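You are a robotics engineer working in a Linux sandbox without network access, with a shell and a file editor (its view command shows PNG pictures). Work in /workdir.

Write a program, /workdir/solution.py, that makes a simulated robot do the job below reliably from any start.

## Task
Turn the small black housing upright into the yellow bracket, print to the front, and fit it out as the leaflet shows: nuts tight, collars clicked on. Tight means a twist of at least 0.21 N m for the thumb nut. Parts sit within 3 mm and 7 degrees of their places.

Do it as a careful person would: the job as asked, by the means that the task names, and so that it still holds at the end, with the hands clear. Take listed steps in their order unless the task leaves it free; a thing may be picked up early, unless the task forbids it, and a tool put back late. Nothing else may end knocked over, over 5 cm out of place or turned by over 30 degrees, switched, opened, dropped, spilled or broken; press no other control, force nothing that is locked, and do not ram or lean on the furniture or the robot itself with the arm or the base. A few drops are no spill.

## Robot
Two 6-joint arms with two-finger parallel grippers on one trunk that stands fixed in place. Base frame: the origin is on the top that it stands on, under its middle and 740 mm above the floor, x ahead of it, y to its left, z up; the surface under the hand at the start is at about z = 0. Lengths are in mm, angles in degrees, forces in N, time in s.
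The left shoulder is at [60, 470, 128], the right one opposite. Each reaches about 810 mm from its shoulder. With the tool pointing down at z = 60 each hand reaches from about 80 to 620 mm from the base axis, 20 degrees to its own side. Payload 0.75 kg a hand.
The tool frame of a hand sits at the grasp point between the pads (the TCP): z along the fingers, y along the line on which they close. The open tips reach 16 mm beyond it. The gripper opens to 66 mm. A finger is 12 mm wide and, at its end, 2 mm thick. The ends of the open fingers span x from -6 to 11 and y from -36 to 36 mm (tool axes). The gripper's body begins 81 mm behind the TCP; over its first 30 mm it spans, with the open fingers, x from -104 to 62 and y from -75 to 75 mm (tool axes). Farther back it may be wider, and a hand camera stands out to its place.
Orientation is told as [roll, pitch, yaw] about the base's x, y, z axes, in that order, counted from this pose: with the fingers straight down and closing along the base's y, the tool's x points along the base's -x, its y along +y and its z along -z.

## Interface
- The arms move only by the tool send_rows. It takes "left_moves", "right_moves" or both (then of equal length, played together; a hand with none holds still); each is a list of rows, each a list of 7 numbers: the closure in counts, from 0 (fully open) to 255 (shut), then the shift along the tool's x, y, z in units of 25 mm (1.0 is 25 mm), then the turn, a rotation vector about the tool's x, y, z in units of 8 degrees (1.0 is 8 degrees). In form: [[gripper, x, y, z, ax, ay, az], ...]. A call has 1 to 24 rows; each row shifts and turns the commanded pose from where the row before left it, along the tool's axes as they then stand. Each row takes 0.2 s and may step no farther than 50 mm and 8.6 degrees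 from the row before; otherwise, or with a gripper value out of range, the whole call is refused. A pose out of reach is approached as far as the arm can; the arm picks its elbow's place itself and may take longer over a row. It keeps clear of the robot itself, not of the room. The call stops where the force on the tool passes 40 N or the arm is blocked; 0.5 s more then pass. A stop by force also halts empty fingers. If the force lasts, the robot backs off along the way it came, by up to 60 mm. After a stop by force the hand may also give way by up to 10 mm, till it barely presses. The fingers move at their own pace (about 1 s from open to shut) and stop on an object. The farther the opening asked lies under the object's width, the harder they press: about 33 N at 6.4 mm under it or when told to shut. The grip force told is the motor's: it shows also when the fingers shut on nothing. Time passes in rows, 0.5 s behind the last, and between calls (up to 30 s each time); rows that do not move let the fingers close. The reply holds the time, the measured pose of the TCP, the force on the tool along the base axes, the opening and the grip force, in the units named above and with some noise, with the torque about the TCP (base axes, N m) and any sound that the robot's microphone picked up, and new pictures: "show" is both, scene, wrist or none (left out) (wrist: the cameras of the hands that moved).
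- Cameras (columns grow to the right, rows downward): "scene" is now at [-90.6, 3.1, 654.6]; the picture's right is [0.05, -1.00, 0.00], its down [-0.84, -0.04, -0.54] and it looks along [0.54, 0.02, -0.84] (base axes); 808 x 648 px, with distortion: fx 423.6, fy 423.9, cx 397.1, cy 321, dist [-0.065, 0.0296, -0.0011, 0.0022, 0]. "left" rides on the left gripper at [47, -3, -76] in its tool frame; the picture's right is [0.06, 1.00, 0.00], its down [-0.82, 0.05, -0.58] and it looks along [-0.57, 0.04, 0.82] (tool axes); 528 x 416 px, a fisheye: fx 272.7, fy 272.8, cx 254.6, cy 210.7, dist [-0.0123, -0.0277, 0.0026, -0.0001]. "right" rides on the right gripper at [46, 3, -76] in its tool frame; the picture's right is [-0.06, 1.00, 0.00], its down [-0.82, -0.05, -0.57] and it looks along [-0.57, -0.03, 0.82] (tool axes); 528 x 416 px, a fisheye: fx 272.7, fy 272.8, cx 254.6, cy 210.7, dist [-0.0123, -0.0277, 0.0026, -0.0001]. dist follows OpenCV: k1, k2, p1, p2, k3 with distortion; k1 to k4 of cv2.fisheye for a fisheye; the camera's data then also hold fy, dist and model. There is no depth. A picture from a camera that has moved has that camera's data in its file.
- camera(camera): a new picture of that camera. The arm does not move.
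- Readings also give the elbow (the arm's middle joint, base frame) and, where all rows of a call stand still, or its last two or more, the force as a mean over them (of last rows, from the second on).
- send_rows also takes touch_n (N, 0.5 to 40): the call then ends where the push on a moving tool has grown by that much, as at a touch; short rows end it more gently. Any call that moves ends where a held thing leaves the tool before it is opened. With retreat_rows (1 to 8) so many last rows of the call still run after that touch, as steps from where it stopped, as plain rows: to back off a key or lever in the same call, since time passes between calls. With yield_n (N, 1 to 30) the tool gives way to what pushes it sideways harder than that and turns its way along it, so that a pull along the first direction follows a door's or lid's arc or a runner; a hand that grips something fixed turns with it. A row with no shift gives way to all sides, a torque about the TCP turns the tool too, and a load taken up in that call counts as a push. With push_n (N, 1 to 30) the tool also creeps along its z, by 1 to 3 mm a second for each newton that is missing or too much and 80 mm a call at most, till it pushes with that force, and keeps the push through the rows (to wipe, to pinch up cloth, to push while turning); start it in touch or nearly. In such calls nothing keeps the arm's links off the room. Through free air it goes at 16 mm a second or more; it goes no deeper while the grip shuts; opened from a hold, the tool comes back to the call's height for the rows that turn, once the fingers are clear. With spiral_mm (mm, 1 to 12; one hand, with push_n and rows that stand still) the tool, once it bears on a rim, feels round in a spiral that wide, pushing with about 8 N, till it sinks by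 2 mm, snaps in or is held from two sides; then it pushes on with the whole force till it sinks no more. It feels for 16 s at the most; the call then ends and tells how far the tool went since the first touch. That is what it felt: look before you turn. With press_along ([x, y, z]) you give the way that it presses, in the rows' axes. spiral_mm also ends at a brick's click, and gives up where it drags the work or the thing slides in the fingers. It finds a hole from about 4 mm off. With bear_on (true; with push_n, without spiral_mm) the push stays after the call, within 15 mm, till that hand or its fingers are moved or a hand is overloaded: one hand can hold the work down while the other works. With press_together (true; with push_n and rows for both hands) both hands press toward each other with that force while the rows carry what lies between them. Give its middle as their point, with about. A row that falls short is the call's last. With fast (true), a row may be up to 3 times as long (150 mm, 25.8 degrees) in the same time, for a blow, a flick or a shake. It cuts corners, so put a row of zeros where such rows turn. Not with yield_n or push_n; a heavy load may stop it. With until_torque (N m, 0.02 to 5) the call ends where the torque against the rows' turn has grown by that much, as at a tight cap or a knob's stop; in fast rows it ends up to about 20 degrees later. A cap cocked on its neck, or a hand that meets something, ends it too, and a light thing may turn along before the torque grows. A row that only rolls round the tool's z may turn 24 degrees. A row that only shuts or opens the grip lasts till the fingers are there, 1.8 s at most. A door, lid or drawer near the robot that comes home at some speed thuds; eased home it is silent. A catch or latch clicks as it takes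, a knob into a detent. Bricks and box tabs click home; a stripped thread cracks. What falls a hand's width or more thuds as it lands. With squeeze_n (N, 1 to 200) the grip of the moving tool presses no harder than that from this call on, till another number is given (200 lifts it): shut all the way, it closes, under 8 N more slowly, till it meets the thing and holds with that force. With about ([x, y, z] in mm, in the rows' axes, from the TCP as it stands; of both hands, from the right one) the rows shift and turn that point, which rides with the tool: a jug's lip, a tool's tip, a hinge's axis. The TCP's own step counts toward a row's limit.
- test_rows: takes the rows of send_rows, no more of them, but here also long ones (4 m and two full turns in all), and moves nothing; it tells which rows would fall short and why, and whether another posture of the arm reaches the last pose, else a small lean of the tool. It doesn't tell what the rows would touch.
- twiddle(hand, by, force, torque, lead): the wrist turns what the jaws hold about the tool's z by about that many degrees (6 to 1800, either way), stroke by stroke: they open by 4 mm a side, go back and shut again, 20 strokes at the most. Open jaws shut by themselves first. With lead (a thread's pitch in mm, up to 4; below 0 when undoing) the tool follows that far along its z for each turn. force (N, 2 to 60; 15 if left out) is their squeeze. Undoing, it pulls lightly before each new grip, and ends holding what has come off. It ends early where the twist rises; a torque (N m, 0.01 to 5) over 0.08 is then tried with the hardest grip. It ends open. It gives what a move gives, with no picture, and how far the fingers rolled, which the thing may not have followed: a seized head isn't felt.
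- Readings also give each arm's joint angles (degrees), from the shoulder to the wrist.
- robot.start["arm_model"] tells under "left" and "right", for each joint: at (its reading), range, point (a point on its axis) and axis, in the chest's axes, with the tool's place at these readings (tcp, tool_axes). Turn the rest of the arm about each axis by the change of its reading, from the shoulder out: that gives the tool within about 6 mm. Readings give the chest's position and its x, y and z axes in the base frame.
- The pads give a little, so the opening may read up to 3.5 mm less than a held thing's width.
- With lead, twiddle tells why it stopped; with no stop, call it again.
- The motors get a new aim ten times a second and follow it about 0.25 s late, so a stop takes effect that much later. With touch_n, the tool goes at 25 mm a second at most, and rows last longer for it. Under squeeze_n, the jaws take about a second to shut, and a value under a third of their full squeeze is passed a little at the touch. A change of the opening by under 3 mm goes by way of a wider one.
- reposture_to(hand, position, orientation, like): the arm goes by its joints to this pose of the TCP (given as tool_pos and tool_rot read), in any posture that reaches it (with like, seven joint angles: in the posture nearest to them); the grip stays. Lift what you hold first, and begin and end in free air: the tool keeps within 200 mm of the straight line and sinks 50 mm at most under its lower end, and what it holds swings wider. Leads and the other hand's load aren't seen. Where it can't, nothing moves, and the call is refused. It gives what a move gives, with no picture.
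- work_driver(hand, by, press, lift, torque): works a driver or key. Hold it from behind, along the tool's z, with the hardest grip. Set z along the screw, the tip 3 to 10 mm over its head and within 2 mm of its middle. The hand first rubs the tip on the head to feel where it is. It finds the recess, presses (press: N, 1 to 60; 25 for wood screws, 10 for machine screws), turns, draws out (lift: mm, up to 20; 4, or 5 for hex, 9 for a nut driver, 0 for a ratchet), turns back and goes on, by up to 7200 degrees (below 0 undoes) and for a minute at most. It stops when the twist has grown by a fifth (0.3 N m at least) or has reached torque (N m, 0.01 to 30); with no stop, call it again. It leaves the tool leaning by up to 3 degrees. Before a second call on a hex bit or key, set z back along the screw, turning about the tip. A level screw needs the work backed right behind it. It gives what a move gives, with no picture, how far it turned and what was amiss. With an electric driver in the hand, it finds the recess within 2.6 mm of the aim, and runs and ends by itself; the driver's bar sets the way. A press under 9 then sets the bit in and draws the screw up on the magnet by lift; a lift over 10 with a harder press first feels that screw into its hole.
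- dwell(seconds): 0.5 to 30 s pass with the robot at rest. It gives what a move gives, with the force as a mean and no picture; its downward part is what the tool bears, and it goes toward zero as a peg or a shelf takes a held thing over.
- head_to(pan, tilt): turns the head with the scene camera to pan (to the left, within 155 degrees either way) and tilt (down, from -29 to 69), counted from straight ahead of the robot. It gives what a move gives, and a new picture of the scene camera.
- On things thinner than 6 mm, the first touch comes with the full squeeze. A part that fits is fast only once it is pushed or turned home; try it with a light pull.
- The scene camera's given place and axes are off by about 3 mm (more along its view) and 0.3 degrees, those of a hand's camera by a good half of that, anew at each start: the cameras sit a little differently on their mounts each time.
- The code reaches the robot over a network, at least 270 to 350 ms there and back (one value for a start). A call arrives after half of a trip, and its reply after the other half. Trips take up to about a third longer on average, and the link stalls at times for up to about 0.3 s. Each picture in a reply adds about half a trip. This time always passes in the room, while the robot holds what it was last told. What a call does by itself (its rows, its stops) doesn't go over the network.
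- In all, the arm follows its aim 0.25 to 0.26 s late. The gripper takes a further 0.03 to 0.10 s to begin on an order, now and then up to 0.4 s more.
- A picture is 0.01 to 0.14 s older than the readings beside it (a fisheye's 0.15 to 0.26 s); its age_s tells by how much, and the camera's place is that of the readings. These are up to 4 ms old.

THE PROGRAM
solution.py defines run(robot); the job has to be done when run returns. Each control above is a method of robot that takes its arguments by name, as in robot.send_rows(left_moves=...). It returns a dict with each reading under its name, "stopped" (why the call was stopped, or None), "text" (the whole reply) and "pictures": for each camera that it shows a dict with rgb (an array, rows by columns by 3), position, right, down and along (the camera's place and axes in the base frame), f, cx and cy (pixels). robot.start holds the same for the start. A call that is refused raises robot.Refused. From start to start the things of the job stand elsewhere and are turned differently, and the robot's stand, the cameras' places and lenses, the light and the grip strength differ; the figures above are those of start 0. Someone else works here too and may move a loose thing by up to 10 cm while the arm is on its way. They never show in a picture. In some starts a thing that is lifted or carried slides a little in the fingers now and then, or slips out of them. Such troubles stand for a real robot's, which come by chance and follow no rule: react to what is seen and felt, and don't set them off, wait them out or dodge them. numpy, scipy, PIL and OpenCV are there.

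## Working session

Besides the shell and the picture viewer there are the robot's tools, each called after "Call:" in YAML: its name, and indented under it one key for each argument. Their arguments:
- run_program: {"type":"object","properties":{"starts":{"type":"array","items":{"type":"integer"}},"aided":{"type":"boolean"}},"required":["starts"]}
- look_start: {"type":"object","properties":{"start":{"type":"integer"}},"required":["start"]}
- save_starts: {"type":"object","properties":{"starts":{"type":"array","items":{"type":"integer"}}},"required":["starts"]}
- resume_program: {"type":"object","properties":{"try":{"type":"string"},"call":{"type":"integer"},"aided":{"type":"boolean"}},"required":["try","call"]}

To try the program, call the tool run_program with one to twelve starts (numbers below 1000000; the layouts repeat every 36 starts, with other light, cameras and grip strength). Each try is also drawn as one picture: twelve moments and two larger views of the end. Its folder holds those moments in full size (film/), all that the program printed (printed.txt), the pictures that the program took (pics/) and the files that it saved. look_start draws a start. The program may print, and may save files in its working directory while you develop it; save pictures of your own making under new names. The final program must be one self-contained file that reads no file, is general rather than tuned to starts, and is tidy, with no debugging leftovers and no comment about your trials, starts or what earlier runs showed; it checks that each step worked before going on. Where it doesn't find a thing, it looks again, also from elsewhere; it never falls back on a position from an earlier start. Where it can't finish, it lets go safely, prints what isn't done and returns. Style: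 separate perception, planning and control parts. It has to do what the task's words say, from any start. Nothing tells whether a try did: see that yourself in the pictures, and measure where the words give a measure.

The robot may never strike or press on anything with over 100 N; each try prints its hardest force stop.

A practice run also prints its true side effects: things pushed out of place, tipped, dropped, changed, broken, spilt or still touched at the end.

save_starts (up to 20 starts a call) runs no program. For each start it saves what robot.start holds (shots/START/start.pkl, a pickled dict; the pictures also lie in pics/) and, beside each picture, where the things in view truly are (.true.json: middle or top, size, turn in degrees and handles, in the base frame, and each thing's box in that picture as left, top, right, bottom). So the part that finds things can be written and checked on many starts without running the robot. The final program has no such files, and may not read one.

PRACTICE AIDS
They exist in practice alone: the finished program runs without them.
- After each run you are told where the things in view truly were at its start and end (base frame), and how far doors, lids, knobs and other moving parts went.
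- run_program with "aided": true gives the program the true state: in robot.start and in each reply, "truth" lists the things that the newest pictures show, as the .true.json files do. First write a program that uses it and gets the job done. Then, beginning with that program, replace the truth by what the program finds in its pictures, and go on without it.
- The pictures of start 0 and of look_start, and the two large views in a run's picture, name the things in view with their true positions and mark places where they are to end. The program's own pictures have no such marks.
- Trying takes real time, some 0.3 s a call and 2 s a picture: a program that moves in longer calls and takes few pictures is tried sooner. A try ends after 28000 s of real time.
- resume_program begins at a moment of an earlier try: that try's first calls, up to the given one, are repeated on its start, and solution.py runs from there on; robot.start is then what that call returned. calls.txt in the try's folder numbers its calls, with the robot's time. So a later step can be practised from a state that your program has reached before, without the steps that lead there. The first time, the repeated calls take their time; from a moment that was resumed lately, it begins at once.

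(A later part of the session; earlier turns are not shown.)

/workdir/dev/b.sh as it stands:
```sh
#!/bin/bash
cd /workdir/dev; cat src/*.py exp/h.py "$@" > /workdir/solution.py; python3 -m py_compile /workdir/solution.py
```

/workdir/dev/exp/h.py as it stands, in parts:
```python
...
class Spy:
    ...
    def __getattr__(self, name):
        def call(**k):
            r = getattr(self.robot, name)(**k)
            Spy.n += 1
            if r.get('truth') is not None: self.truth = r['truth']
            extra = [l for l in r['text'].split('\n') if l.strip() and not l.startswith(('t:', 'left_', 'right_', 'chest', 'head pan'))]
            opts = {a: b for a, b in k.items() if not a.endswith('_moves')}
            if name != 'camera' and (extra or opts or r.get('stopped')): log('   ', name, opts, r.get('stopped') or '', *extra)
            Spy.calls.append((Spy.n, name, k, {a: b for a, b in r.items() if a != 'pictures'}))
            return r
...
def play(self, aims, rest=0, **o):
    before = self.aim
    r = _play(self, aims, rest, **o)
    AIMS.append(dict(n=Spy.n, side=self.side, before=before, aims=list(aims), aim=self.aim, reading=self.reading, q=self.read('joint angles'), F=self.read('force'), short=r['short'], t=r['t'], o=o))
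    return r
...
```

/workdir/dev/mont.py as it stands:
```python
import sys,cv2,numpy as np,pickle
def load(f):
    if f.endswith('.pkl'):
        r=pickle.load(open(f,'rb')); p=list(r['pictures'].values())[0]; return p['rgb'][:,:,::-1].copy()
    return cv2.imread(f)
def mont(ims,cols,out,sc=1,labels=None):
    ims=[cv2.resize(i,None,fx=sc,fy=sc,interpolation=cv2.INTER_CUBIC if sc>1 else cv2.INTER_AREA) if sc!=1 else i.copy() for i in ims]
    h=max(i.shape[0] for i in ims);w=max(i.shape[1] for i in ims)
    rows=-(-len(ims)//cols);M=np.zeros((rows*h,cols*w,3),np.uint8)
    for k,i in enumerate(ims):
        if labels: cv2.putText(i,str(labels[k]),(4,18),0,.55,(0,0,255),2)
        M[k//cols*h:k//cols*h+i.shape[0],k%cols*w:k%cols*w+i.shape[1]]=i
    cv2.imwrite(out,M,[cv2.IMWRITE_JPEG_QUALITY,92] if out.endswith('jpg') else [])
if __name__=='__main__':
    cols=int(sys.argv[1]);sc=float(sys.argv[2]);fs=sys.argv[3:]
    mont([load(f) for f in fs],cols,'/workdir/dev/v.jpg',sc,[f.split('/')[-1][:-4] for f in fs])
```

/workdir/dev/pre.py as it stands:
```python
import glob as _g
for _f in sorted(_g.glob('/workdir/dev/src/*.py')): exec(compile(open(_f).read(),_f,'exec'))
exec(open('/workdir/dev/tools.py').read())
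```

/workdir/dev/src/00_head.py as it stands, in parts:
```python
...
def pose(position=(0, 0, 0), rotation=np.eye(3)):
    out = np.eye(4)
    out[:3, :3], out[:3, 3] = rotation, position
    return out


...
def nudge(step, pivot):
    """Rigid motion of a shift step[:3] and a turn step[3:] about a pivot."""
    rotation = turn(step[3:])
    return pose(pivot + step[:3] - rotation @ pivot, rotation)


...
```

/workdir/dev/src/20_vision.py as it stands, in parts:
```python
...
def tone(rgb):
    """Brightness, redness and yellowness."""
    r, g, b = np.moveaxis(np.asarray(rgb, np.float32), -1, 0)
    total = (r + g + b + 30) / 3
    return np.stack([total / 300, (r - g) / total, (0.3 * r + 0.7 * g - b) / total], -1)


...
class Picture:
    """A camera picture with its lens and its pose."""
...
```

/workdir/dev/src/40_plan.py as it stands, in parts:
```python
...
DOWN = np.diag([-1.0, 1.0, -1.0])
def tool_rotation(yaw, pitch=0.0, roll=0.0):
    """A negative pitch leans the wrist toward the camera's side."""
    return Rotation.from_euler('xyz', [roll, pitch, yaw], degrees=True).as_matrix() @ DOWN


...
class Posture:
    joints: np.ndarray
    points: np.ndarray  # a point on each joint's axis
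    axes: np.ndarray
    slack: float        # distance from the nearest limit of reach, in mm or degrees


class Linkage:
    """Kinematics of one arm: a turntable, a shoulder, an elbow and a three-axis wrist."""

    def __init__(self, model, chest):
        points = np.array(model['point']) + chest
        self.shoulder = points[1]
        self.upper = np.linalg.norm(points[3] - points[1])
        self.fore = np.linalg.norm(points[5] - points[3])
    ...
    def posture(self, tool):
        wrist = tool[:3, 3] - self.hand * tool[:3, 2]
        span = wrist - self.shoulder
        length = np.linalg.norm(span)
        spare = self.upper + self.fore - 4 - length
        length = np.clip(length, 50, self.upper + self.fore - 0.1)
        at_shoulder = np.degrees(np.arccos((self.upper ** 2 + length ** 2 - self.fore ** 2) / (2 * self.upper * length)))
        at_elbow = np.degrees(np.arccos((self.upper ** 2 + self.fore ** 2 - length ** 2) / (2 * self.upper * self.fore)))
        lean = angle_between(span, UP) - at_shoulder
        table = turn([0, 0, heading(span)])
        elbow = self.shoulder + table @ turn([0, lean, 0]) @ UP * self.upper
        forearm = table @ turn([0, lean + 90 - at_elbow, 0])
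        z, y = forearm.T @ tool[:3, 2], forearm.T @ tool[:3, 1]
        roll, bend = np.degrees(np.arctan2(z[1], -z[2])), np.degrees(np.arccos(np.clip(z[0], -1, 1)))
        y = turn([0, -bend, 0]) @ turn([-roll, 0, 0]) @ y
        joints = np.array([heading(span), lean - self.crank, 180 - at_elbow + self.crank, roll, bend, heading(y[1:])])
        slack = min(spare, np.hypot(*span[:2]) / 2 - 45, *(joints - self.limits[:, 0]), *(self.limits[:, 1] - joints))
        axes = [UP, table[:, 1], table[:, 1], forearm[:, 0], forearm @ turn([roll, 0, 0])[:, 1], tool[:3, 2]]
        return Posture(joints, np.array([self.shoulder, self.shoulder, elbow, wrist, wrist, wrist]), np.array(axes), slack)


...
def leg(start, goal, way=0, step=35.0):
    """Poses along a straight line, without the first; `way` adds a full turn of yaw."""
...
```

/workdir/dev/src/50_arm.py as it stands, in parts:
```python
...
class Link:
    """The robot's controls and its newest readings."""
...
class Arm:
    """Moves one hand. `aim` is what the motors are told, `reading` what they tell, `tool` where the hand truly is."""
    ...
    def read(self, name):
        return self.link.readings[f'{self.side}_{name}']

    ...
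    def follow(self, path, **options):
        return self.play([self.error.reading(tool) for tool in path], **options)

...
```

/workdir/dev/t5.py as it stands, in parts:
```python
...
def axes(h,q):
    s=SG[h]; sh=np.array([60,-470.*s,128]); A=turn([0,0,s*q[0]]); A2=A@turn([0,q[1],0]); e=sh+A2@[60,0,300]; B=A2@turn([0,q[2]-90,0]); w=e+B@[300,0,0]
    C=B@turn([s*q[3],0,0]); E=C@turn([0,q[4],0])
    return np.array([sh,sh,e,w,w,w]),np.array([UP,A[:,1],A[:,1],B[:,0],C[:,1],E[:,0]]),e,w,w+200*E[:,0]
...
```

```bash
cd /workdir/runs/007_start0; cat log.txt; cat >> /workdir/dev/tools.py <<'E'
def KP(f):
    d=pickle.load(open(f,'rb')); p=Picture.__new__(Picture); p.__dict__.update(d)
    p.smooth=cv2.GaussianBlur(p.rgb.astype(np.float32),(0,0),0.6); p.tone=tone(p.smooth); p.name=f.split('/')[-1][:-4]
    return p
def KS(run,pat='*'): return [KP(f) for f in sorted(glob.glob(f'/workdir/runs/{run}*/k*{pat}*.pkl'))]
E
sed -i "s/        r=pickle.load(open(f,'rb')); p=list(r\['pictures'\].values())\[0\]; return/        r=pickle.load(open(f,'rb')); p=r if 'rgb' in r else list(r['pictures'].values())[0]; return/" /workdir/dev/mont.py; python3 /workdir/dev/mont.py 4 0.9 k*h1* k*h2* k*closed* k*up20* k*up90* k*up170* k*leftcal*
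```

```text
[1]     send_rows {}  left joints allow a turn about the tool's z of: [170.0, -170.0]
[2]     send_rows {}  right joints allow a turn about the tool's z of: [170.0, -170.0]
[3] bracket [302.4  49.8   0. ] -0.05 0.9985535179306751
[3] route 10 0.03
[4]     send_rows {}  left joints allow a turn about the tool's z of: [170.0, -170.0]
[5] left mount [ 46.8  -6.4 -80.6] 0.75 fit 0.99 248 [ 1.  -1.5  5.1 -0.6  0.7 -1. ] moved [-0.8  1.5 -5.1  0.6 -0.7  1. ] total [-0.8  1.5 -5.1  0.6 -0.7  1. ] stale [ 1.  -1.4  0.3 -0.   0.  -0.1]
[5] route 7 0.02
[6]     send_rows {}  left joints allow a turn about the tool's z of: [220.0, -130.0]
[7] left mount [ 46.9  -6.4 -80.7] 0.81 fit 0.98 290 [-0.1  0.  -1.5  0.1  0.4 -0.3] moved [ 0.1  0.   1.4 -0.1 -0.4  0.3] total [-0.4  1.4 -2.8  0.6 -1.3  1.2] stale [ 0.2 -0.4 -0.2  0.2  0.1  0.1]
[7] route 13 0.04
[8]     send_rows {}  left joints allow a turn about the tool's z of: [90.0, -250.0]
[9] left mount [ 46.8  -6.5 -80.7] 0.73 fit 0.99 202 [ 0.6  2.4  0.7 -0.1 -0.7  0.3] moved [-0.8 -1.9 -0.6  0.1  0.6 -0.3] total [-5.1  0.1 -7.   1.3  0.8  0.1] stale [ 0.8 -1.1  0.7 -0.2 -0.1 -0.3]
[9] route 8 0.04
[10]     send_rows {}  left joints allow a turn about the tool's z of: [160.0, -180.0]
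[11] left mount [ 46.9  -6.5 -80.7] 0.82 fit 0.98 287 [ 0.7 -0.8  1.3 -0.1 -0.  -0. ] moved [-0.5  0.7 -1.2  0.1  0.1  0. ] total [-1.5  1.9 -4.3  1.1 -1.   1.1] stale [ 1.  -0.3  0.2  0.2  0.  -0. ]
[11] route 11 0.04
[12]     send_rows {}  left joints allow a turn about the tool's z of: [260.0, -80.0]
[13] left mount [ 46.9  -6.6 -80.7] 0.77 fit 0.95 297 [-0.4 -0.  -1.   0.  -0.4  0.1] moved [-0.   0.1  0.9 -0.1  0.2 -0.1] total [-0.   0.6 -0.4 -0.1 -1.9  1.1] stale [-0.4  0.2  0.7  0.  -0.3  0.2]
[13] route 13 0.04
[14]     send_rows {}  left joints allow a turn about the tool's z of: [170.0, -170.0]
[14] route 13 0.04
[15]     send_rows {}  right joints allow a turn about the tool's z of: [170.0, -170.0]
[16] right mount [ 44.8   4.  -76.1] 0.77 fit 0.97 299 [ 1.2  6.7  5.5  0.1 -1.2  1.1] moved [-1.2 -6.5 -5.4 -0.1  1.2 -1.1] total [-1.2 -6.5 -5.4 -0.1  1.2 -1.1] stale [0.3 1.9 0.2 0.2 0.1 0.2]
[16] route 7 0.03
[17]     send_rows {}  right joints allow a turn about the tool's z of: [120.0, -220.0]
[18] right mount [ 44.8   4.  -76.1] 0.86 fit 0.98 271 [-0.3 -0.5 -1.   0.3 -0.1  0.5] moved [ 0.3  0.3  0.9 -0.3  0.  -0.5] total [-0.6 -6.1 -2.9 -0.4  0.9 -1.6] stale [ 0.4 -0.1  0.1  0.1 -0.  -0.2]
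[18] route 13 0.04
[19]     send_rows {}  right joints allow a turn about the tool's z of: [240.0, -100.0]
[20] right mount [ 44.9   4.1 -76.1] 0.75 fit 0.94 195 [ 1.3 -0.2  0.5 -0.  -0.8 -0.5] moved [-1.5  0.8 -0.3 -0.1  0.7  0.5] total [-3.1 -4.6 -2.9 -0.1  2.2 -0.2] stale [ 0.7  1.9 -0.2  0.   0.1  0.1]
[20] route 8 0.03
[21]     send_rows {}  right joints allow a turn about the tool's z of: [180.0, -170.0]
[22] right mount [ 44.9   4.1 -76. ] 0.88 fit 0.98 315 [-0.   0.6  1.3 -0.1 -0.   0.1] moved [ 0.1 -0.4 -1.1  0.   0.  -0.1] total [-1.3 -6.1 -2.9 -0.2  1.2 -1.2] stale [ 0.9  0.6 -0.3 -0.3  0.1  0. ]
[22] route 11 0.03
[23]     send_rows {}  right joints allow a turn about the tool's z of: [90.0, -250.0]
[24] right mount [ 44.9   4.1 -76. ] 0.86 fit 0.96 296 [ 0.   0.3 -1.8  0.  -0.7  0. ] moved [-0.7 -0.4  1.6  0.   0.4  0. ] total [ 0.6 -6.7 -1.9 -0.3  0.7 -1.8] stale [ 0.1 -0.1  0.2 -0.1 -0.1 -0.1]
[24] route 16 0.05
[25]     send_rows {}  right joints allow a turn about the tool's z of: [170.0, -170.0]
[25] CHECKPOINT cal
[25] route 5 0.02
[26]     send_rows {}  left joints allow a turn about the tool's z of: [200.0, -150.0]
[27] measure housing br 1.0 65 [-1.7  1.2 -0.  -0.  -0.3 -0. ] part 0.9 368 [-1.9 -1.7 -3.1 -0.  -0.1 -0.1]
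[27] route 3 0.02
[28]     send_rows {}  left joints allow a turn about the tool's z of: [190.0, -150.0]
[28]  miss [ 4.   3.7 -0.6  0.6 -0.1  0.3] aim-read [ 4.   3.8 -0.6  0.6 -0.1  0.3] F [-2.7, 0.6, 0.5] w 66.0 0.1
[29] measure housing br 0.0 0 [0. 0. 0. 0. 0. 0.] part 0.59 143 [ 0.2  0.5  0.4 -0.  -0.1 -0.2]
[30]     send_rows {}  left joints allow a turn about the tool's z of: [190.0, -150.0]
[30]  miss [-1.9  5.4 -5.3  1.1  0.5  0.2] aim-read [-2.   5.3 -5.4  1.   0.5  0.2] F [0.7, -0.1, 1.3] w 66.0 0.1
[31]     send_rows {}  left joints allow a turn about the tool's z of: [190.0, -150.0]
[31]  miss [-0.1 -0.2  0.8 -0.1  0.2  0. ] aim-read [-2.1  5.1 -4.6  0.9  0.7  0.2] F [0.3, 0.0, 1.2] w 66.0 0.1
[32]     send_rows {}  left joints allow a turn about the tool's z of: [190.0, -150.0]
[32]  miss [ 0.2 -0.5  1.7 -0.1  0.1 -0.1] aim-read [-1.8  4.5 -2.9  0.8  0.7  0.1] F [-1.7, 0.0, 0.0] w 66.0 0.0
[33]     send_rows {}  left joints allow a turn about the tool's z of: [190.0, -150.0]
[33]  miss [ 1.7 -1.1  2.1 -0.1 -0.5 -0.1] aim-read [-0.2  3.5 -0.7  0.7  0.3  0. ] F [-0.6, -0.1, 0.1] w 66.0 0.1
[34]     send_rows {}  left joints allow a turn about the tool's z of: [190.0, -150.0]
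[34]  miss [ 2.  -1.1  2.1  0.  -0.5 -0.1] aim-read [ 1.8  2.4  1.4  0.7 -0.3 -0.1] F [-2.7, 0.8, -0.6] w 66.0 0.1
[35]     send_rows {}  left joints allow a turn about the tool's z of: [190.0, -150.0]
[35]  miss [ 1.2 -1.   1.5  0.  -0.4 -0.1] aim-read [ 3.   1.5  2.9  0.7 -0.7 -0.1] F [-1.5, 2.7, -1.1] w 66.0 0.0
[35] CHECKPOINT at
[36]     send_rows {'squeeze_n': 200}  left joints allow a turn about the tool's z of: [190.0, -150.0]
[36] closed miss [ 0.7 -0.9  1.2 -0.  -0.3 -0.1] aim-read [ 2.5  1.6  2.6  0.7 -0.6 -0.1] F [-1.6, -0.3, -0.1] w 41.7 32.8
[38]     send_rows {}  left joints allow a turn about the tool's z of: [190.0, -150.0]
[38] up20 miss [ 7.6  0.4 -9.3  0.1 -1.4 -0.3] aim-read [ 1.5  0.4 10.8  0.1 -1.4 -0.3] F [1.5, -0.2, -4.1] w 41.7 32.9
[40] [{'name': 'small black housing', 'centre': [341.0, 331.0, 31.0], 'size': [128.0, 38.0, 174.0], 'yaw': -86.0, 'tilt': 91, 'foot_top_z': [11.0, 52.0]}]
[41]     send_rows {}  left joints allow a turn about the tool's z of: [190.0, -150.0]
[41] up50 miss [ 17.7   0.1 -36.9  -0.1  -1.9  -0.2] aim-read [ 2.6  0.1 13.2 -0.  -1.9 -0.2] F [0.1, -0.2, -4.4] w 41.7 33.0
[43] [{'name': 'small black housing', 'centre': [331.0, 331.0, 60.0], 'size': [128.0, 38.0, 174.0], 'yaw': -86.0, 'tilt': 91, 'foot_top_z': [39.0, 81.0]}]
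[44]     send_rows {}  left joints allow a turn about the tool's z of: [190.0, -150.0]
[44] up90 miss [ 28.4   0.4 -77.7   0.   -1.7   0.2] aim-read [ 1.3  0.4 12.4  0.  -1.7  0.2] F [-1.1, 0.3, -4.1] w 41.7 32.9
[46] [{'name': 'small black housing', 'centre': [320.0, 331.0, 101.0], 'size': [128.0, 38.0, 174.0], 'yaw': -86.0, 'tilt': 91, 'foot_top_z': [80.0, 121.0]}]
[47]     send_rows {}  left joints allow a turn about the tool's z of: [190.0, -150.0]
[47] up130 miss [  38.2    1.7 -116.8   -0.    -1.6   -0.1] aim-read [-0.9  1.7 13.3 -0.  -1.6 -0.1] F [-0.7, -0.3, -3.8] w 41.7 33.2
[49] [{'name': 'small black housing', 'centre': [310.0, 329.0, 140.0], 'size': [128.0, 38.0, 174.0], 'yaw': -86.0, 'tilt': 90, 'foot_top_z': [120.0, 160.0]}]
[50]     send_rows {}  left joints allow a turn about the tool's z of: [190.0, -150.0]
[50] up170 miss [  50.2    1.4 -158.9   -0.1   -1.5   -0.2] aim-read [-0.9  1.4 11.2 -0.1 -1.5 -0.2] F [0.5, 0.0, -4.9] w 41.7 32.9
[52] [{'name': 'small black housing', 'centre': [298.0, 329.0, 182.0], 'size': [128.0, 38.0, 174.0], 'yaw': -86.0, 'tilt': 90, 'foot_top_z': [162.0, 201.0]}]
```

View /workdir/dev/v.jpg

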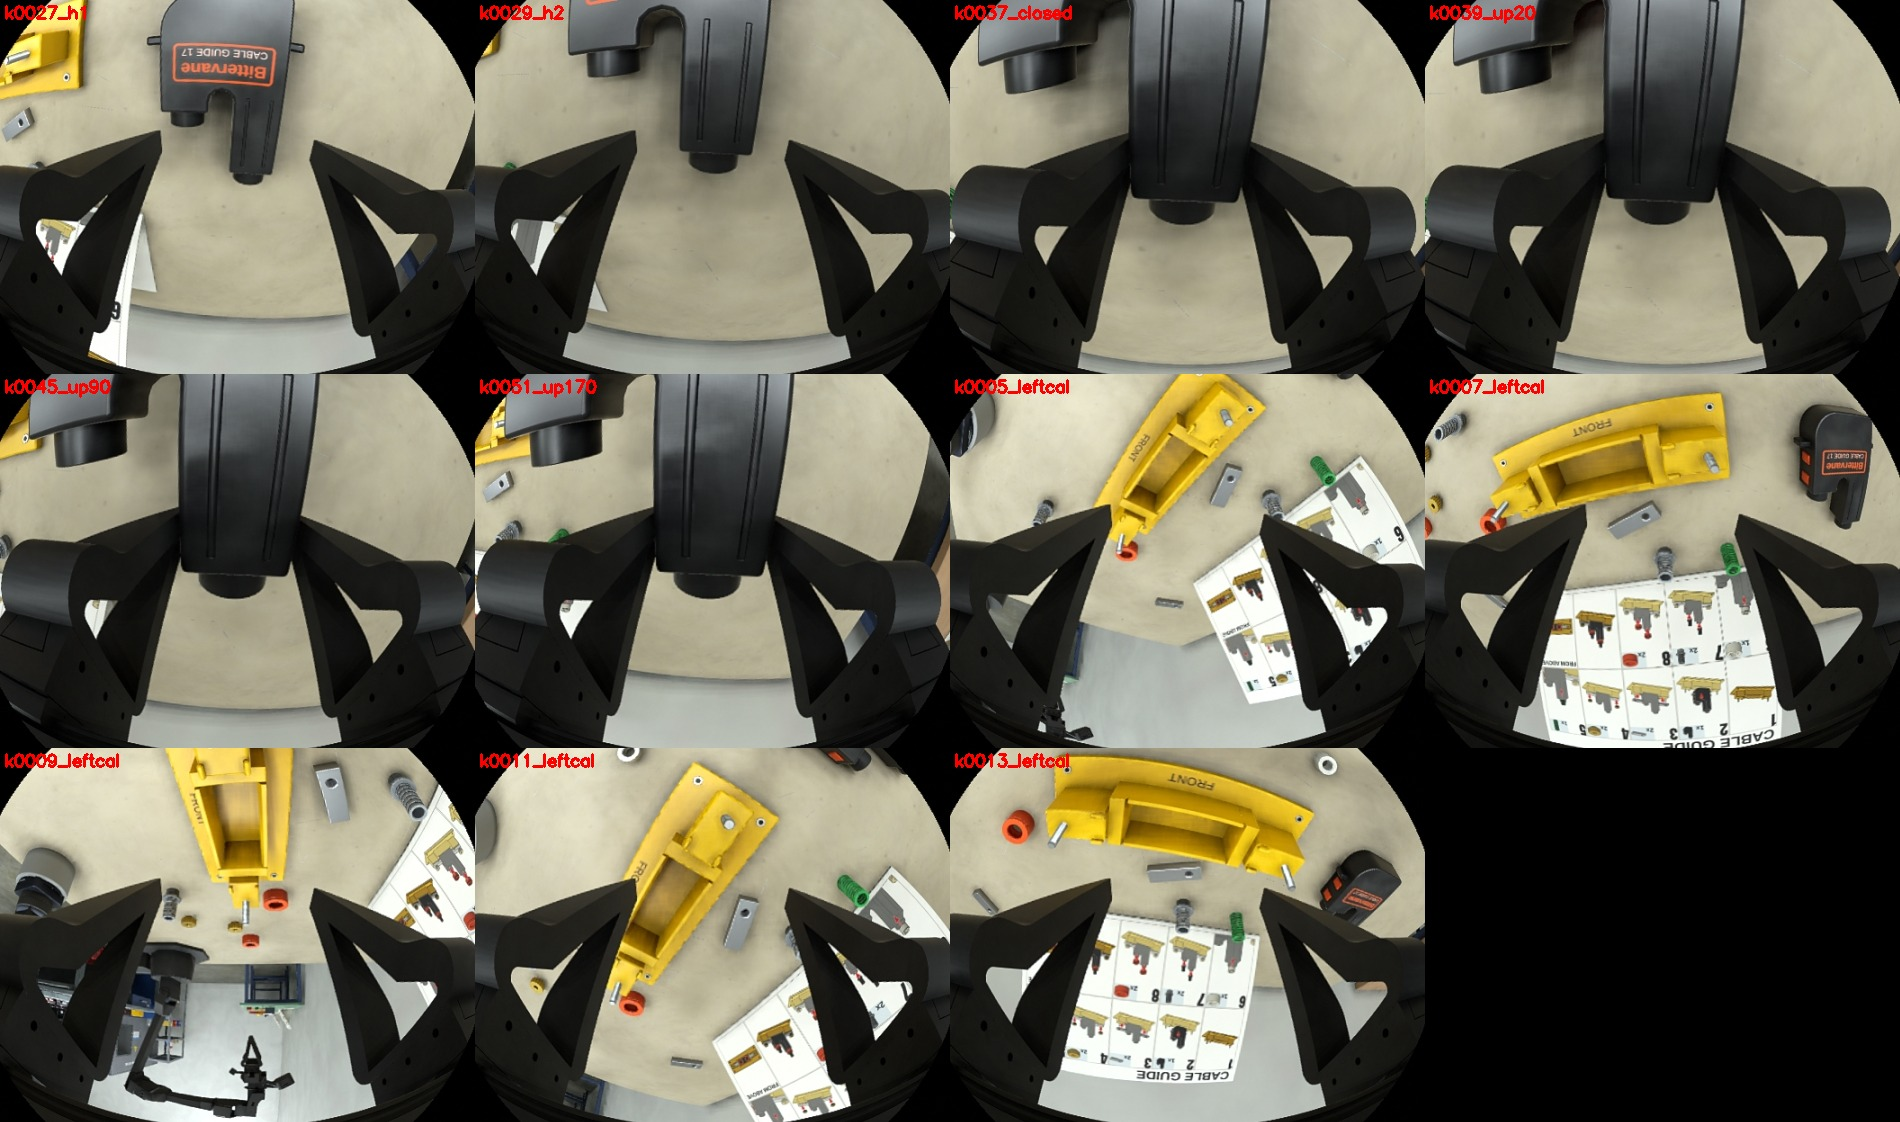

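```bash
cd /workdir/dev; python3 - <<'E'
exec(open('pre.py').read())
s=pickle.load(open('/workdir/shots/0/start.pkl','rb'))
L={h:Linkage(s['arm_model'][h],np.array(s['chest position'])) for h in('left','right')}
D=pickle.load(open('/workdir/runs/007_start0/calls.pkl','rb'))
for a in D['aims']:
    l=L[a['side']]; qa=l.posture(a['aim']).joints; qr=l.posture(a['reading']).joints
    prev=a['aims'][-2] if len(a['aims'])>1 else a['before']
    print(a['n'],a['side'][0],round(a['t'],1),'lag',qa-qr,'laststep',(qa-l.posture(prev).joints),'q',np.round(qr))
print(D['calls'][37][3]['text'])
E
cat /workdir/runs/007_start0/calls.txt | sed -n 28,42p
```

```text
1 l 2.6 lag [-0.6  -0.46 -0.11  0.7  -0.03 -0.45] laststep [ 8.2  -0.87  0.71 -0.05  0.1   8.19] q [  1. -22. 108.  -1.  94.   0.]
2 r 5.9 lag [ 0.51 -0.71  0.4  -0.8  -0.19  0.55] laststep [-7.59 -1.03  0.82  0.03  0.17 -7.57] q [ -0. -22. 108.   1.  94.  -1.]
4 l 9.8 lag [-0.01  0.68 -0.56 -0.27 -0.4   0.49] laststep [-2.61  3.77 -3.17 -1.15 -2.63  3.67] q [-57.  -6. 100.  -1.  67.   2.]
6 l 13.2 lag [-0.05  0.79 -0.62 -0.21  0.3  -0.27] laststep [ 0.08  1.9  -1.63 -0.22  1.39 -6.06] q [-61.   6.  90.   6.  76. -46.]
8 l 17.7 lag [ 0.25  0.86 -0.61 -0.2   0.41  0.53] laststep [ 2.13  2.01 -1.28 -4.33  3.37 10.01] q [-41.   4. 105. -37.  56.  77.]
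10 l 21.1 lag [-0.07  0.57 -0.34 -0.02  0.27 -0.28] laststep [-0.4   2.57 -3.86  0.85  5.64 -5.51] q [-54.  12.  85.  -1.  82.   8.]
12 l 25.1 lag [-0.06  0.63 -0.59 -0.02  0.13 -0.29] laststep [-1.93  2.98 -4.    2.41  4.07 -7.57] q [-76.  19.  76.  23.  83. -87.]
14 l 29.5 lag [-0.41  0.69 -0.99  0.89  0.83 -0.57] laststep [ 8.14  1.65 -2.39 -0.25  2.6   8.85] q [  1. -23. 108.  -2.  94.   3.]
15 r 33.2 lag [-0.32  0.86 -0.48  0.65 -0.57 -0.8 ] laststep [ 1.63  4.75 -5.74  1.11 -0.57 -3.56] q [64. 11. 79. -0. 71. -1.]
17 r 36.7 lag [ 0.01  0.89 -0.74  0.06  0.17  0.11] laststep [ 0.03  2.44 -2.94  0.03  2.31  6.04] q [67. 25. 62. -8. 85. 46.]
19 r 41.0 lag [-0.1   0.85 -0.7   0.5   0.38 -0.28] laststep [-1.87  1.89 -1.61  4.58  3.1  -9.51] q [ 50.  19.  83.  32.  59. -68.]
21 r 44.4 lag [ 0.15  0.95 -0.85 -0.01  0.59  0.17] laststep [ 0.38  3.41 -5.94 -0.65  6.92  5.36] q [62. 31. 56. -1. 92. -5.]
23 r 48.4 lag [-0.08  0.05  0.33  0.4  -0.24  0.6 ] laststep [ 1.6   5.01 -8.56 -2.9   5.91  5.7 ] q [ 79.  43.  36. -25.  96.  78.]
25 r 53.4 lag [ 0.42  1.1  -1.28 -0.78  0.58  0.37] laststep [-8.09  1.21 -1.81  0.18  2.15 -8.31] q [  0. -24. 109.  -0.  93.  -1.]
26 l 55.3 lag [ 0.01  1.   -0.78  0.47 -0.02 -0.31] laststep [-3.74  4.67 -0.87  0.13 -3.65 -4.56] q [-23.  -6. 112.  -2.  74. -25.]
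28 l 57.8 lag [ 0.43  0.53 -0.6   0.65  0.1  -0.19] laststep [ 2.05  4.93 -1.17  0.19 -3.68  1.91] q [-16.   7. 111.  -2.  61. -18.]
30 l 60.2 lag [ 0.24  0.48  0.52  1.07 -0.23 -0.59] laststep [ 0.11  1.39  0.59  0.18 -1.96 -0.07] q [-16.  12. 113.  -3.  54. -18.]
31 l 61.4 lag [ 0.3   0.48  0.36  0.88  0.05 -0.45] laststep [ 0.25  0.51  0.5   1.08 -0.23 -0.61] q [-16.  13. 114.  -1.  53. -19.]
32 l 62.5 lag [ 0.3   0.35  0.14  0.72  0.4  -0.27] laststep [ 0.05 -0.03 -0.14 -0.2   0.28  0.16] q [-16.  13. 114.  -1.  53. -19.]
33 l 63.6 lag [ 0.19  0.15 -0.06  0.76  0.34 -0.31] laststep [-0.   -0.13 -0.21 -0.16  0.35  0.18] q [-16.  13. 114.  -2.  54. -19.]
34 l 64.8 lag [ 0.02 -0.04 -0.28  0.96  0.23 -0.5 ] laststep [-0.11 -0.2  -0.2   0.04 -0.06 -0.04] q [-16.  13. 114.  -2.  54. -18.]
35 l 65.9 lag [-0.14 -0.23 -0.35  1.12  0.06 -0.67] laststep [-0.16 -0.18 -0.22  0.2  -0.12 -0.19] q [-16.  13. 114.  -2.  54. -18.]
36 l 67.8 lag [-0.13 -0.22 -0.29  1.08  0.09 -0.64] laststep [0. 0. 0. 0. 0. 0.] q [-16.  13. 114.  -2.  54. -18.]
38 l 69.5 lag [-0.16 -1.7  -0.04  0.62  0.38 -0.25] laststep [-0.3  -3.09  0.17 -0.97  2.97  0.24] q [-16.  11. 114.  -2.  56. -19.]
41 l 71.9 lag [-0.15 -1.87 -0.4   0.57  0.47 -0.24] laststep [-0.43 -4.39 -0.68 -0.    5.03 -0.42] q [-16.   7. 113.  -2.  61. -19.]
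44 l 74.3 lag [-0.18 -1.67 -0.52  0.58  0.6  -0.62] laststep [-0.61 -5.22 -1.87 -0.    7.04 -0.59] q [-17.   1. 112.  -2.  68. -19.]
47 l 76.5 lag [-0.05 -1.85 -0.53  0.47  0.87 -0.1 ] laststep [-0.66 -4.38 -2.96 -0.    7.3  -0.64] q [-18.  -3. 109.  -2.  75. -20.]
50 l 78.8 lag [-0.06 -1.42 -0.65  0.39  0.65  0.08] laststep [-0.7  -3.45 -4.05 -0.01  7.46 -0.69] q [-18.  -7. 105.  -2.  83. -21.]
t: 69.5
left_tool_pos: [403.1, 365.4, 39.8]
left_tool_rot: [-1.3, 1.7, 3.9]
left_force: [1.5, -0.2, -4.1]
left_torque: [0.07, -0.28, -0.05]
left_width: 41.7
left_grip_force: 32.9
left_joint angles: [15.9, 11.2, 0.0, 113.7, 2.1, 56.4, 18.6]
left_elbow: [173.7, 440.2, 410.4]
right_tool_pos: [300.5, -470.6, 254.0]
right_tool_rot: [-0.1, -1.7, 0.9]
right_force: [-0.9, 0.6, -1.1]
right_torque: [-0.01, -0.05, -0.03]
right_width: 66.0
right_grip_force: 0.1
right_joint angles: [0.0, -23.4, 0.0, 108.2, -0.1, 93.5, -1.0]
right_elbow: [-5.0, -470.7, 428.2]
left joints allow a turn about the tool's z of: [190.0, -150.0]
chest position: [-0.0, -0.1, 128.1]
chest axes: [[1.0, 0.0, 0.0], [0.0, 1.0, 0.0], [0.0, 0.0, 1.0]]
head pan, tilt: [2.6, 57.4]
28 57.8 s send_rows
29 58.2 s camera
30 60.2 s send_rows
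31 61.4 s send_rows
32 62.5 s send_rows
33 63.6 s send_rows
34 64.8 s send_rows
35 65.9 s send_rows
36 67.8 s send_rows
37 68.2 s camera
38 69.5 s send_rows
39 69.9 s camera
40 70.5 s camera
41 71.9 s send_rows
42 72.3 s camera
```

```bash
cd /workdir/dev; python3 - <<'E'
import re
s=open('src/40_plan.py').read()
s=s.replace('''    slack: float        # distance from the nearest limit of reach, in mm or degrees
''','''    slack: float        # distance from the nearest limit of reach, in mm or degrees
    tool: np.ndarray

    def bent(self, angles):
        """The tool's pose after each joint has turned on by its angle."""
        tool = self.tool
        for point, axis, angle in zip(self.points[::-1], self.axes[::-1], angles[::-1]):
            tool = nudge(np.r_[0, 0, 0, angle * axis], point) @ tool
        return tool
''').replace("np.array(axes), slack)","np.array(axes), slack, tool)")
open('src/40_plan.py','w').write(s)
s=open('exp/h.py').read()
s=s.replace("'chest', 'head pan'))]","'chest', 'head pan', 'left joints allow', 'right joints allow'))]")
s=s.replace("F=self.read('force'),","F=self.read('force'), T=self.read('torque'), rest=rest,")
open('exp/h.py','w').write(s)
E
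cat > exp/x2.py <<'E'
def experiment(robot):
    link = Link(robot); rng = np.random.default_rng(int(abs(link.readings['left_tool_pos'][0]) * 10))
    arms = {s: Arm(link, s) for s in ('left', 'right')}
    for s, a in arms.items():
        a.follow(leg(a.tool, pose([300, 470 * (1 if s == 'left' else -1), 250], DOWN)))
    for s, p, yaw, pitch in (('left', (250, 130, 200), -50, -10), ('left', (250, 330, 120), -70, -30), ('right', (200, -150, 130), 60, 0)):
        a = arms[s]
        a.follow(leg(a.tool, pose([*p[:2], 250], tool_rotation(yaw, pitch))) + [pose(p, tool_rotation(yaw, pitch))])
        D = np.array([.3, 1.1, .6, .55, .45, .5]); M = np.array([0, -.4, -.1, 0, 0, 0])
        for i in range(26):
            P = a.linkage.posture(a.reading)
            if i % 5 == 4: a.play([], rest=int(rng.integers(1, 6))); continue
            e = rng.normal(size=6) * [.15, .2, .25, .3, .3, .3] * rng.choice([.3, 1, 3])
            u = np.sign(e) * D * rng.uniform(.4, 1.3, 6)
            aims = [P.bent(e + M + u)] * int(rng.integers(1, 4))
            if rng.random() < .7: aims.append(P.bent(e + M))
            a.play(aims)
        a.follow(leg(a.tool, pose([300, 470 * (1 if s == 'left' else -1), 250], DOWN)))
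E
./b.sh exp/e1.py exp/x2.py
```

```text
(no output)
```

Call:
run_program:
  starts: [0,2,5,8,11,13]
  aided: true

```text
start 0: the program ran to its end; ended at 141 s after 86 calls; force stops 0; side effects: none; picture: runs/008_start0/film.png
truly, at the start (base frame, mm): small black housing middle [348.0, 332.0, 19.0], turned -86.0 degrees; green spring middle [472.0, 182.0, 23.0], turned 52.0 degrees; white slider middle [194.0, 165.0, 7.0], turned -53.0 degrees; toe clamp middle [397.0, 63.0, 6.0], turned 110.0 degrees; grey hose spout middle [182.0, -120.0, 25.0], turned -46.0 degrees; toe clamp middle [527.0, -281.0, 6.0], turned 19.0 degrees; grey hose spout middle [464.0, 91.0, 25.0], turned 99.0 degrees; thumb nut middle [181.0, -223.0, 8.0], turned 100.0 degrees; orange collar middle [346.0, -143.0, 10.0], turned -87.0 degrees; thumb nut middle [270.0, -254.0, 8.0], turned 48.0 degrees; orange collar middle [297.0, -338.0, 10.0], turned -133.0 degrees; leaflet middle [611.0, 41.0, 133.0], turned -89.0 degrees
truly, at the end (base frame, mm): small black housing middle [348.0, 332.0, 19.0], turned -86.0 degrees; green spring middle [472.0, 182.0, 23.0], turned 52.0 degrees; white slider middle [194.0, 165.0, 7.0], turned -53.0 degrees; toe clamp middle [397.0, 63.0, 6.0], turned 110.0 degrees; grey hose spout middle [182.0, -120.0, 25.0], turned -46.0 degrees; toe clamp middle [527.0, -281.0, 6.0], turned 19.0 degrees; grey hose spout middle [464.0, 91.0, 25.0], turned 99.0 degrees; thumb nut middle [181.0, -223.0, 8.0], turned 100.0 degrees; orange collar middle [346.0, -143.0, 10.0], turned -87.0 degrees; thumb nut middle [270.0, -254.0, 8.0], turned 48.0 degrees; orange collar middle [297.0, -338.0, 10.0], turned -133.0 degrees

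start 2: the program ran to its end; ended at 135 s after 86 calls; force stops 0; side effects: none; picture: runs/008_start2/film.png
truly, at the start (base frame, mm): small black housing middle [366.0, 197.0, 19.0], turned -104.0 degrees; green spring middle [367.0, 346.0, 23.0], turned -147.0 degrees; white slider middle [414.0, 321.0, 7.0], turned -152.0 degrees; toe clamp middle [465.0, -112.0, 6.0], turned 115.0 degrees; grey hose spout middle [377.0, -326.0, 25.0], turned 126.0 degrees; toe clamp middle [436.0, -18.0, 6.0], turned -142.0 degrees; grey hose spout middle [60.0, -116.0, 25.0], turned -38.0 degrees; thumb nut middle [147.0, -377.0, 8.0], turned -175.0 degrees; orange collar middle [464.0, -354.0, 10.0], turned -89.0 degrees; thumb nut middle [243.0, -347.0, 8.0], turned 145.0 degrees; orange collar middle [351.0, -403.0, 10.0], turned -104.0 degrees; leaflet middle [658.0, 23.0, 133.0], turned -88.0 degrees
truly, at the end (base frame, mm): small black housing middle [366.0, 197.0, 19.0], turned -104.0 degrees; green spring middle [367.0, 346.0, 23.0], turned -147.0 degrees; white slider middle [414.0, 321.0, 7.0], turned -152.0 degrees; toe clamp middle [465.0, -112.0, 6.0], turned 115.0 degrees; grey hose spout middle [377.0, -326.0, 25.0], turned 126.0 degrees; toe clamp middle [436.0, -18.0, 6.0], turned -142.0 degrees; grey hose spout middle [60.0, -116.0, 25.0], turned -38.0 degrees; thumb nut middle [147.0, -377.0, 8.0], turned -175.0 degrees; orange collar middle [464.0, -354.0, 10.0], turned -89.0 degrees; thumb nut middle [243.0, -347.0, 8.0], turned 145.0 degrees; orange collar middle [351.0, -403.0, 10.0], turned -104.0 degrees

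start 5: the program ran to its end; ended at 134 s after 86 calls; force stops 0; side effects: none; picture: runs/008_start5/film.png
truly, at the start (base frame, mm): small black housing middle [336.0, 330.0, 19.0], turned -91.0 degrees; green spring middle [366.0, 218.0, 23.0], turned 133.0 degrees; white slider middle [189.0, 217.0, 7.0], turned 46.0 degrees; toe clamp middle [475.0, -18.0, 6.0], turned 157.0 degrees; grey hose spout middle [198.0, -62.0, 25.0], turned -71.0 degrees; toe clamp middle [465.0, -145.0, 6.0], turned -165.0 degrees; grey hose spout middle [511.0, 73.0, 25.0], turned -91.0 degrees; thumb nut middle [189.0, -309.0, 8.0], turned -108.0 degrees; orange collar middle [298.0, -281.0, 10.0], turned -92.0 degrees; thumb nut middle [244.0, -169.0, 8.0], turned -94.0 degrees; orange collar middle [529.0, -297.0, 10.0], turned -106.0 degrees; leaflet middle [644.0, 15.0, 133.0], turned -90.0 degrees
truly, at the end (base frame, mm): small black housing middle [336.0, 330.0, 19.0], turned -91.0 degrees; green spring middle [366.0, 218.0, 23.0], turned 133.0 degrees; white slider middle [189.0, 217.0, 7.0], turned 46.0 degrees; toe clamp middle [475.0, -18.0, 6.0], turned 157.0 degrees; grey hose spout middle [198.0, -62.0, 25.0], turned -71.0 degrees; toe clamp middle [465.0, -145.0, 6.0], turned -165.0 degrees; grey hose spout middle [511.0, 73.0, 25.0], turned -91.0 degrees; thumb nut middle [189.0, -309.0, 8.0], turned -108.0 degrees; orange collar middle [298.0, -281.0, 10.0], turned -92.0 degrees; thumb nut middle [244.0, -169.0, 8.0], turned -94.0 degrees; orange collar middle [529.0, -297.0, 10.0], turned -106.0 degrees

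start 8: the program ran to its end; ended at 139 s after 86 calls; force stops 0; side effects: none; picture: runs/008_start8/film.png
truly, at the start (base frame, mm): small black housing middle [371.0, 296.0, 19.0], turned -98.0 degrees; green spring middle [369.0, 113.0, 23.0], turned 36.0 degrees; white slider middle [198.0, 355.0, 7.0], turned -4.0 degrees; toe clamp middle [500.0, -292.0, 6.0], turned 169.0 degrees; grey hose spout middle [421.0, 146.0, 25.0], turned -3.0 degrees; toe clamp middle [440.0, 38.0, 6.0], turned 171.0 degrees; grey hose spout middle [171.0, -352.0, 25.0], turned 89.0 degrees; thumb nut middle [339.0, -176.0, 8.0], turned -74.0 degrees; orange collar middle [432.0, -184.0, 10.0], turned -75.0 degrees; thumb nut middle [230.0, -201.0, 8.0], turned -7.0 degrees; orange collar middle [358.0, -342.0, 10.0], turned -93.0 degrees; leaflet middle [605.0, 12.0, 133.0], turned -94.0 degrees
truly, at the end (base frame, mm): small black housing middle [371.0, 296.0, 19.0], turned -98.0 degrees; green spring middle [369.0, 113.0, 23.0], turned 36.0 degrees; white slider middle [198.0, 355.0, 7.0], turned -4.0 degrees; toe clamp middle [500.0, -292.0, 6.0], turned 169.0 degrees; grey hose spout middle [421.0, 146.0, 25.0], turned -3.0 degrees; toe clamp middle [440.0, 38.0, 6.0], turned 171.0 degrees; grey hose spout middle [171.0, -352.0, 25.0], turned 89.0 degrees; thumb nut middle [339.0, -176.0, 8.0], turned -74.0 degrees; orange collar middle [432.0, -184.0, 10.0], turned -75.0 degrees; thumb nut middle [230.0, -201.0, 8.0], turned -7.0 degrees; orange collar middle [358.0, -342.0, 10.0], turned -93.0 degrees

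start 11: the program ran to its end; ended at 137 s after 86 calls; force stops 0; side effects: none; picture: runs/008_start11/film.png
truly, at the start (base frame, mm): small black housing middle [271.0, 188.0, 19.0], turned -93.0 degrees; green spring middle [382.0, 305.0, 23.0], turned 36.0 degrees; white slider middle [404.0, 355.0, 7.0], turned -73.0 degrees; toe clamp middle [319.0, -242.0, 6.0], turned -54.0 degrees; grey hose spout middle [474.0, 106.0, 25.0], turned 22.0 degrees; toe clamp middle [102.0, -137.0, 6.0], turned 19.0 degrees; grey hose spout middle [132.0, -266.0, 25.0], turned -22.0 degrees; thumb nut middle [210.0, -237.0, 8.0], turned 168.0 degrees; orange collar middle [424.0, -260.0, 10.0], turned -120.0 degrees; thumb nut middle [324.0, -415.0, 8.0], turned -81.0 degrees; orange collar middle [471.0, -388.0, 10.0], turned -117.0 degrees; leaflet middle [651.0, -165.0, 133.0], turned -87.0 degrees
truly, at the end (base frame, mm): small black housing middle [271.0, 188.0, 19.0], turned -93.0 degrees; green spring middle [382.0, 305.0, 23.0], turned 36.0 degrees; white slider middle [404.0, 355.0, 7.0], turned -73.0 degrees; toe clamp middle [319.0, -242.0, 6.0], turned -54.0 degrees; grey hose spout middle [474.0, 106.0, 25.0], turned 22.0 degrees; toe clamp middle [102.0, -137.0, 6.0], turned 19.0 degrees; grey hose spout middle [132.0, -266.0, 25.0], turned -22.0 degrees; thumb nut middle [210.0, -237.0, 8.0], turned 168.0 degrees; orange collar middle [424.0, -260.0, 10.0], turned -120.0 degrees; thumb nut middle [324.0, -415.0, 8.0], turned -81.0 degrees; orange collar middle [471.0, -388.0, 10.0], turned -117.0 degrees

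start 13: the program ran to its end; ended at 139 s after 86 calls; force stops 0; side effects: none; picture: runs/008_start13/film.png
truly, at the start (base frame, mm): small black housing middle [219.0, 319.0, 19.0], turned -107.0 degrees; green spring middle [431.0, 191.0, 23.0], turned 48.0 degrees; white slider middle [154.0, 98.0, 7.0], turned 0.0 degrees; toe clamp middle [315.0, -375.0, 6.0], turned -100.0 degrees; grey hose spout middle [115.0, -289.0, 25.0], turned -6.0 degrees; toe clamp middle [154.0, -139.0, 6.0], turned 151.0 degrees; grey hose spout middle [114.0, -47.0, 25.0], turned 8.0 degrees; thumb nut middle [198.0, -221.0, 8.0], turned -53.0 degrees; orange collar middle [425.0, -101.0, 10.0], turned 50.0 degrees; thumb nut middle [275.0, -168.0, 8.0], turned -62.0 degrees; orange collar middle [454.0, -258.0, 10.0], turned 150.0 degrees; leaflet middle [617.0, 44.0, 133.0], turned -102.0 degrees
truly, at the end (base frame, mm): small black housing middle [219.0, 319.0, 19.0], turned -107.0 degrees; green spring middle [431.0, 191.0, 23.0], turned 48.0 degrees; white slider middle [154.0, 98.0, 7.0], turned 0.0 degrees; toe clamp middle [315.0, -375.0, 6.0], turned -100.0 degrees; grey hose spout middle [115.0, -289.0, 25.0], turned -6.0 degrees; toe clamp middle [154.0, -139.0, 6.0], turned 151.0 degrees; grey hose spout middle [114.0, -47.0, 25.0], turned 8.0 degrees; thumb nut middle [198.0, -221.0, 8.0], turned -53.0 degrees; orange collar middle [425.0, -101.0, 10.0], turned 50.0 degrees; thumb nut middle [275.0, -168.0, 8.0], turned -62.0 degrees; orange collar middle [454.0, -258.0, 10.0], turned 150.0 degrees
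```

```bash
ls /workdir/runs
```

```text
002_start1
004_start0
005_start24
006_start28
006_start3
006_start34
007_start0
008_start0
008_start11
008_start13
008_start2
008_start5
008_start8
```

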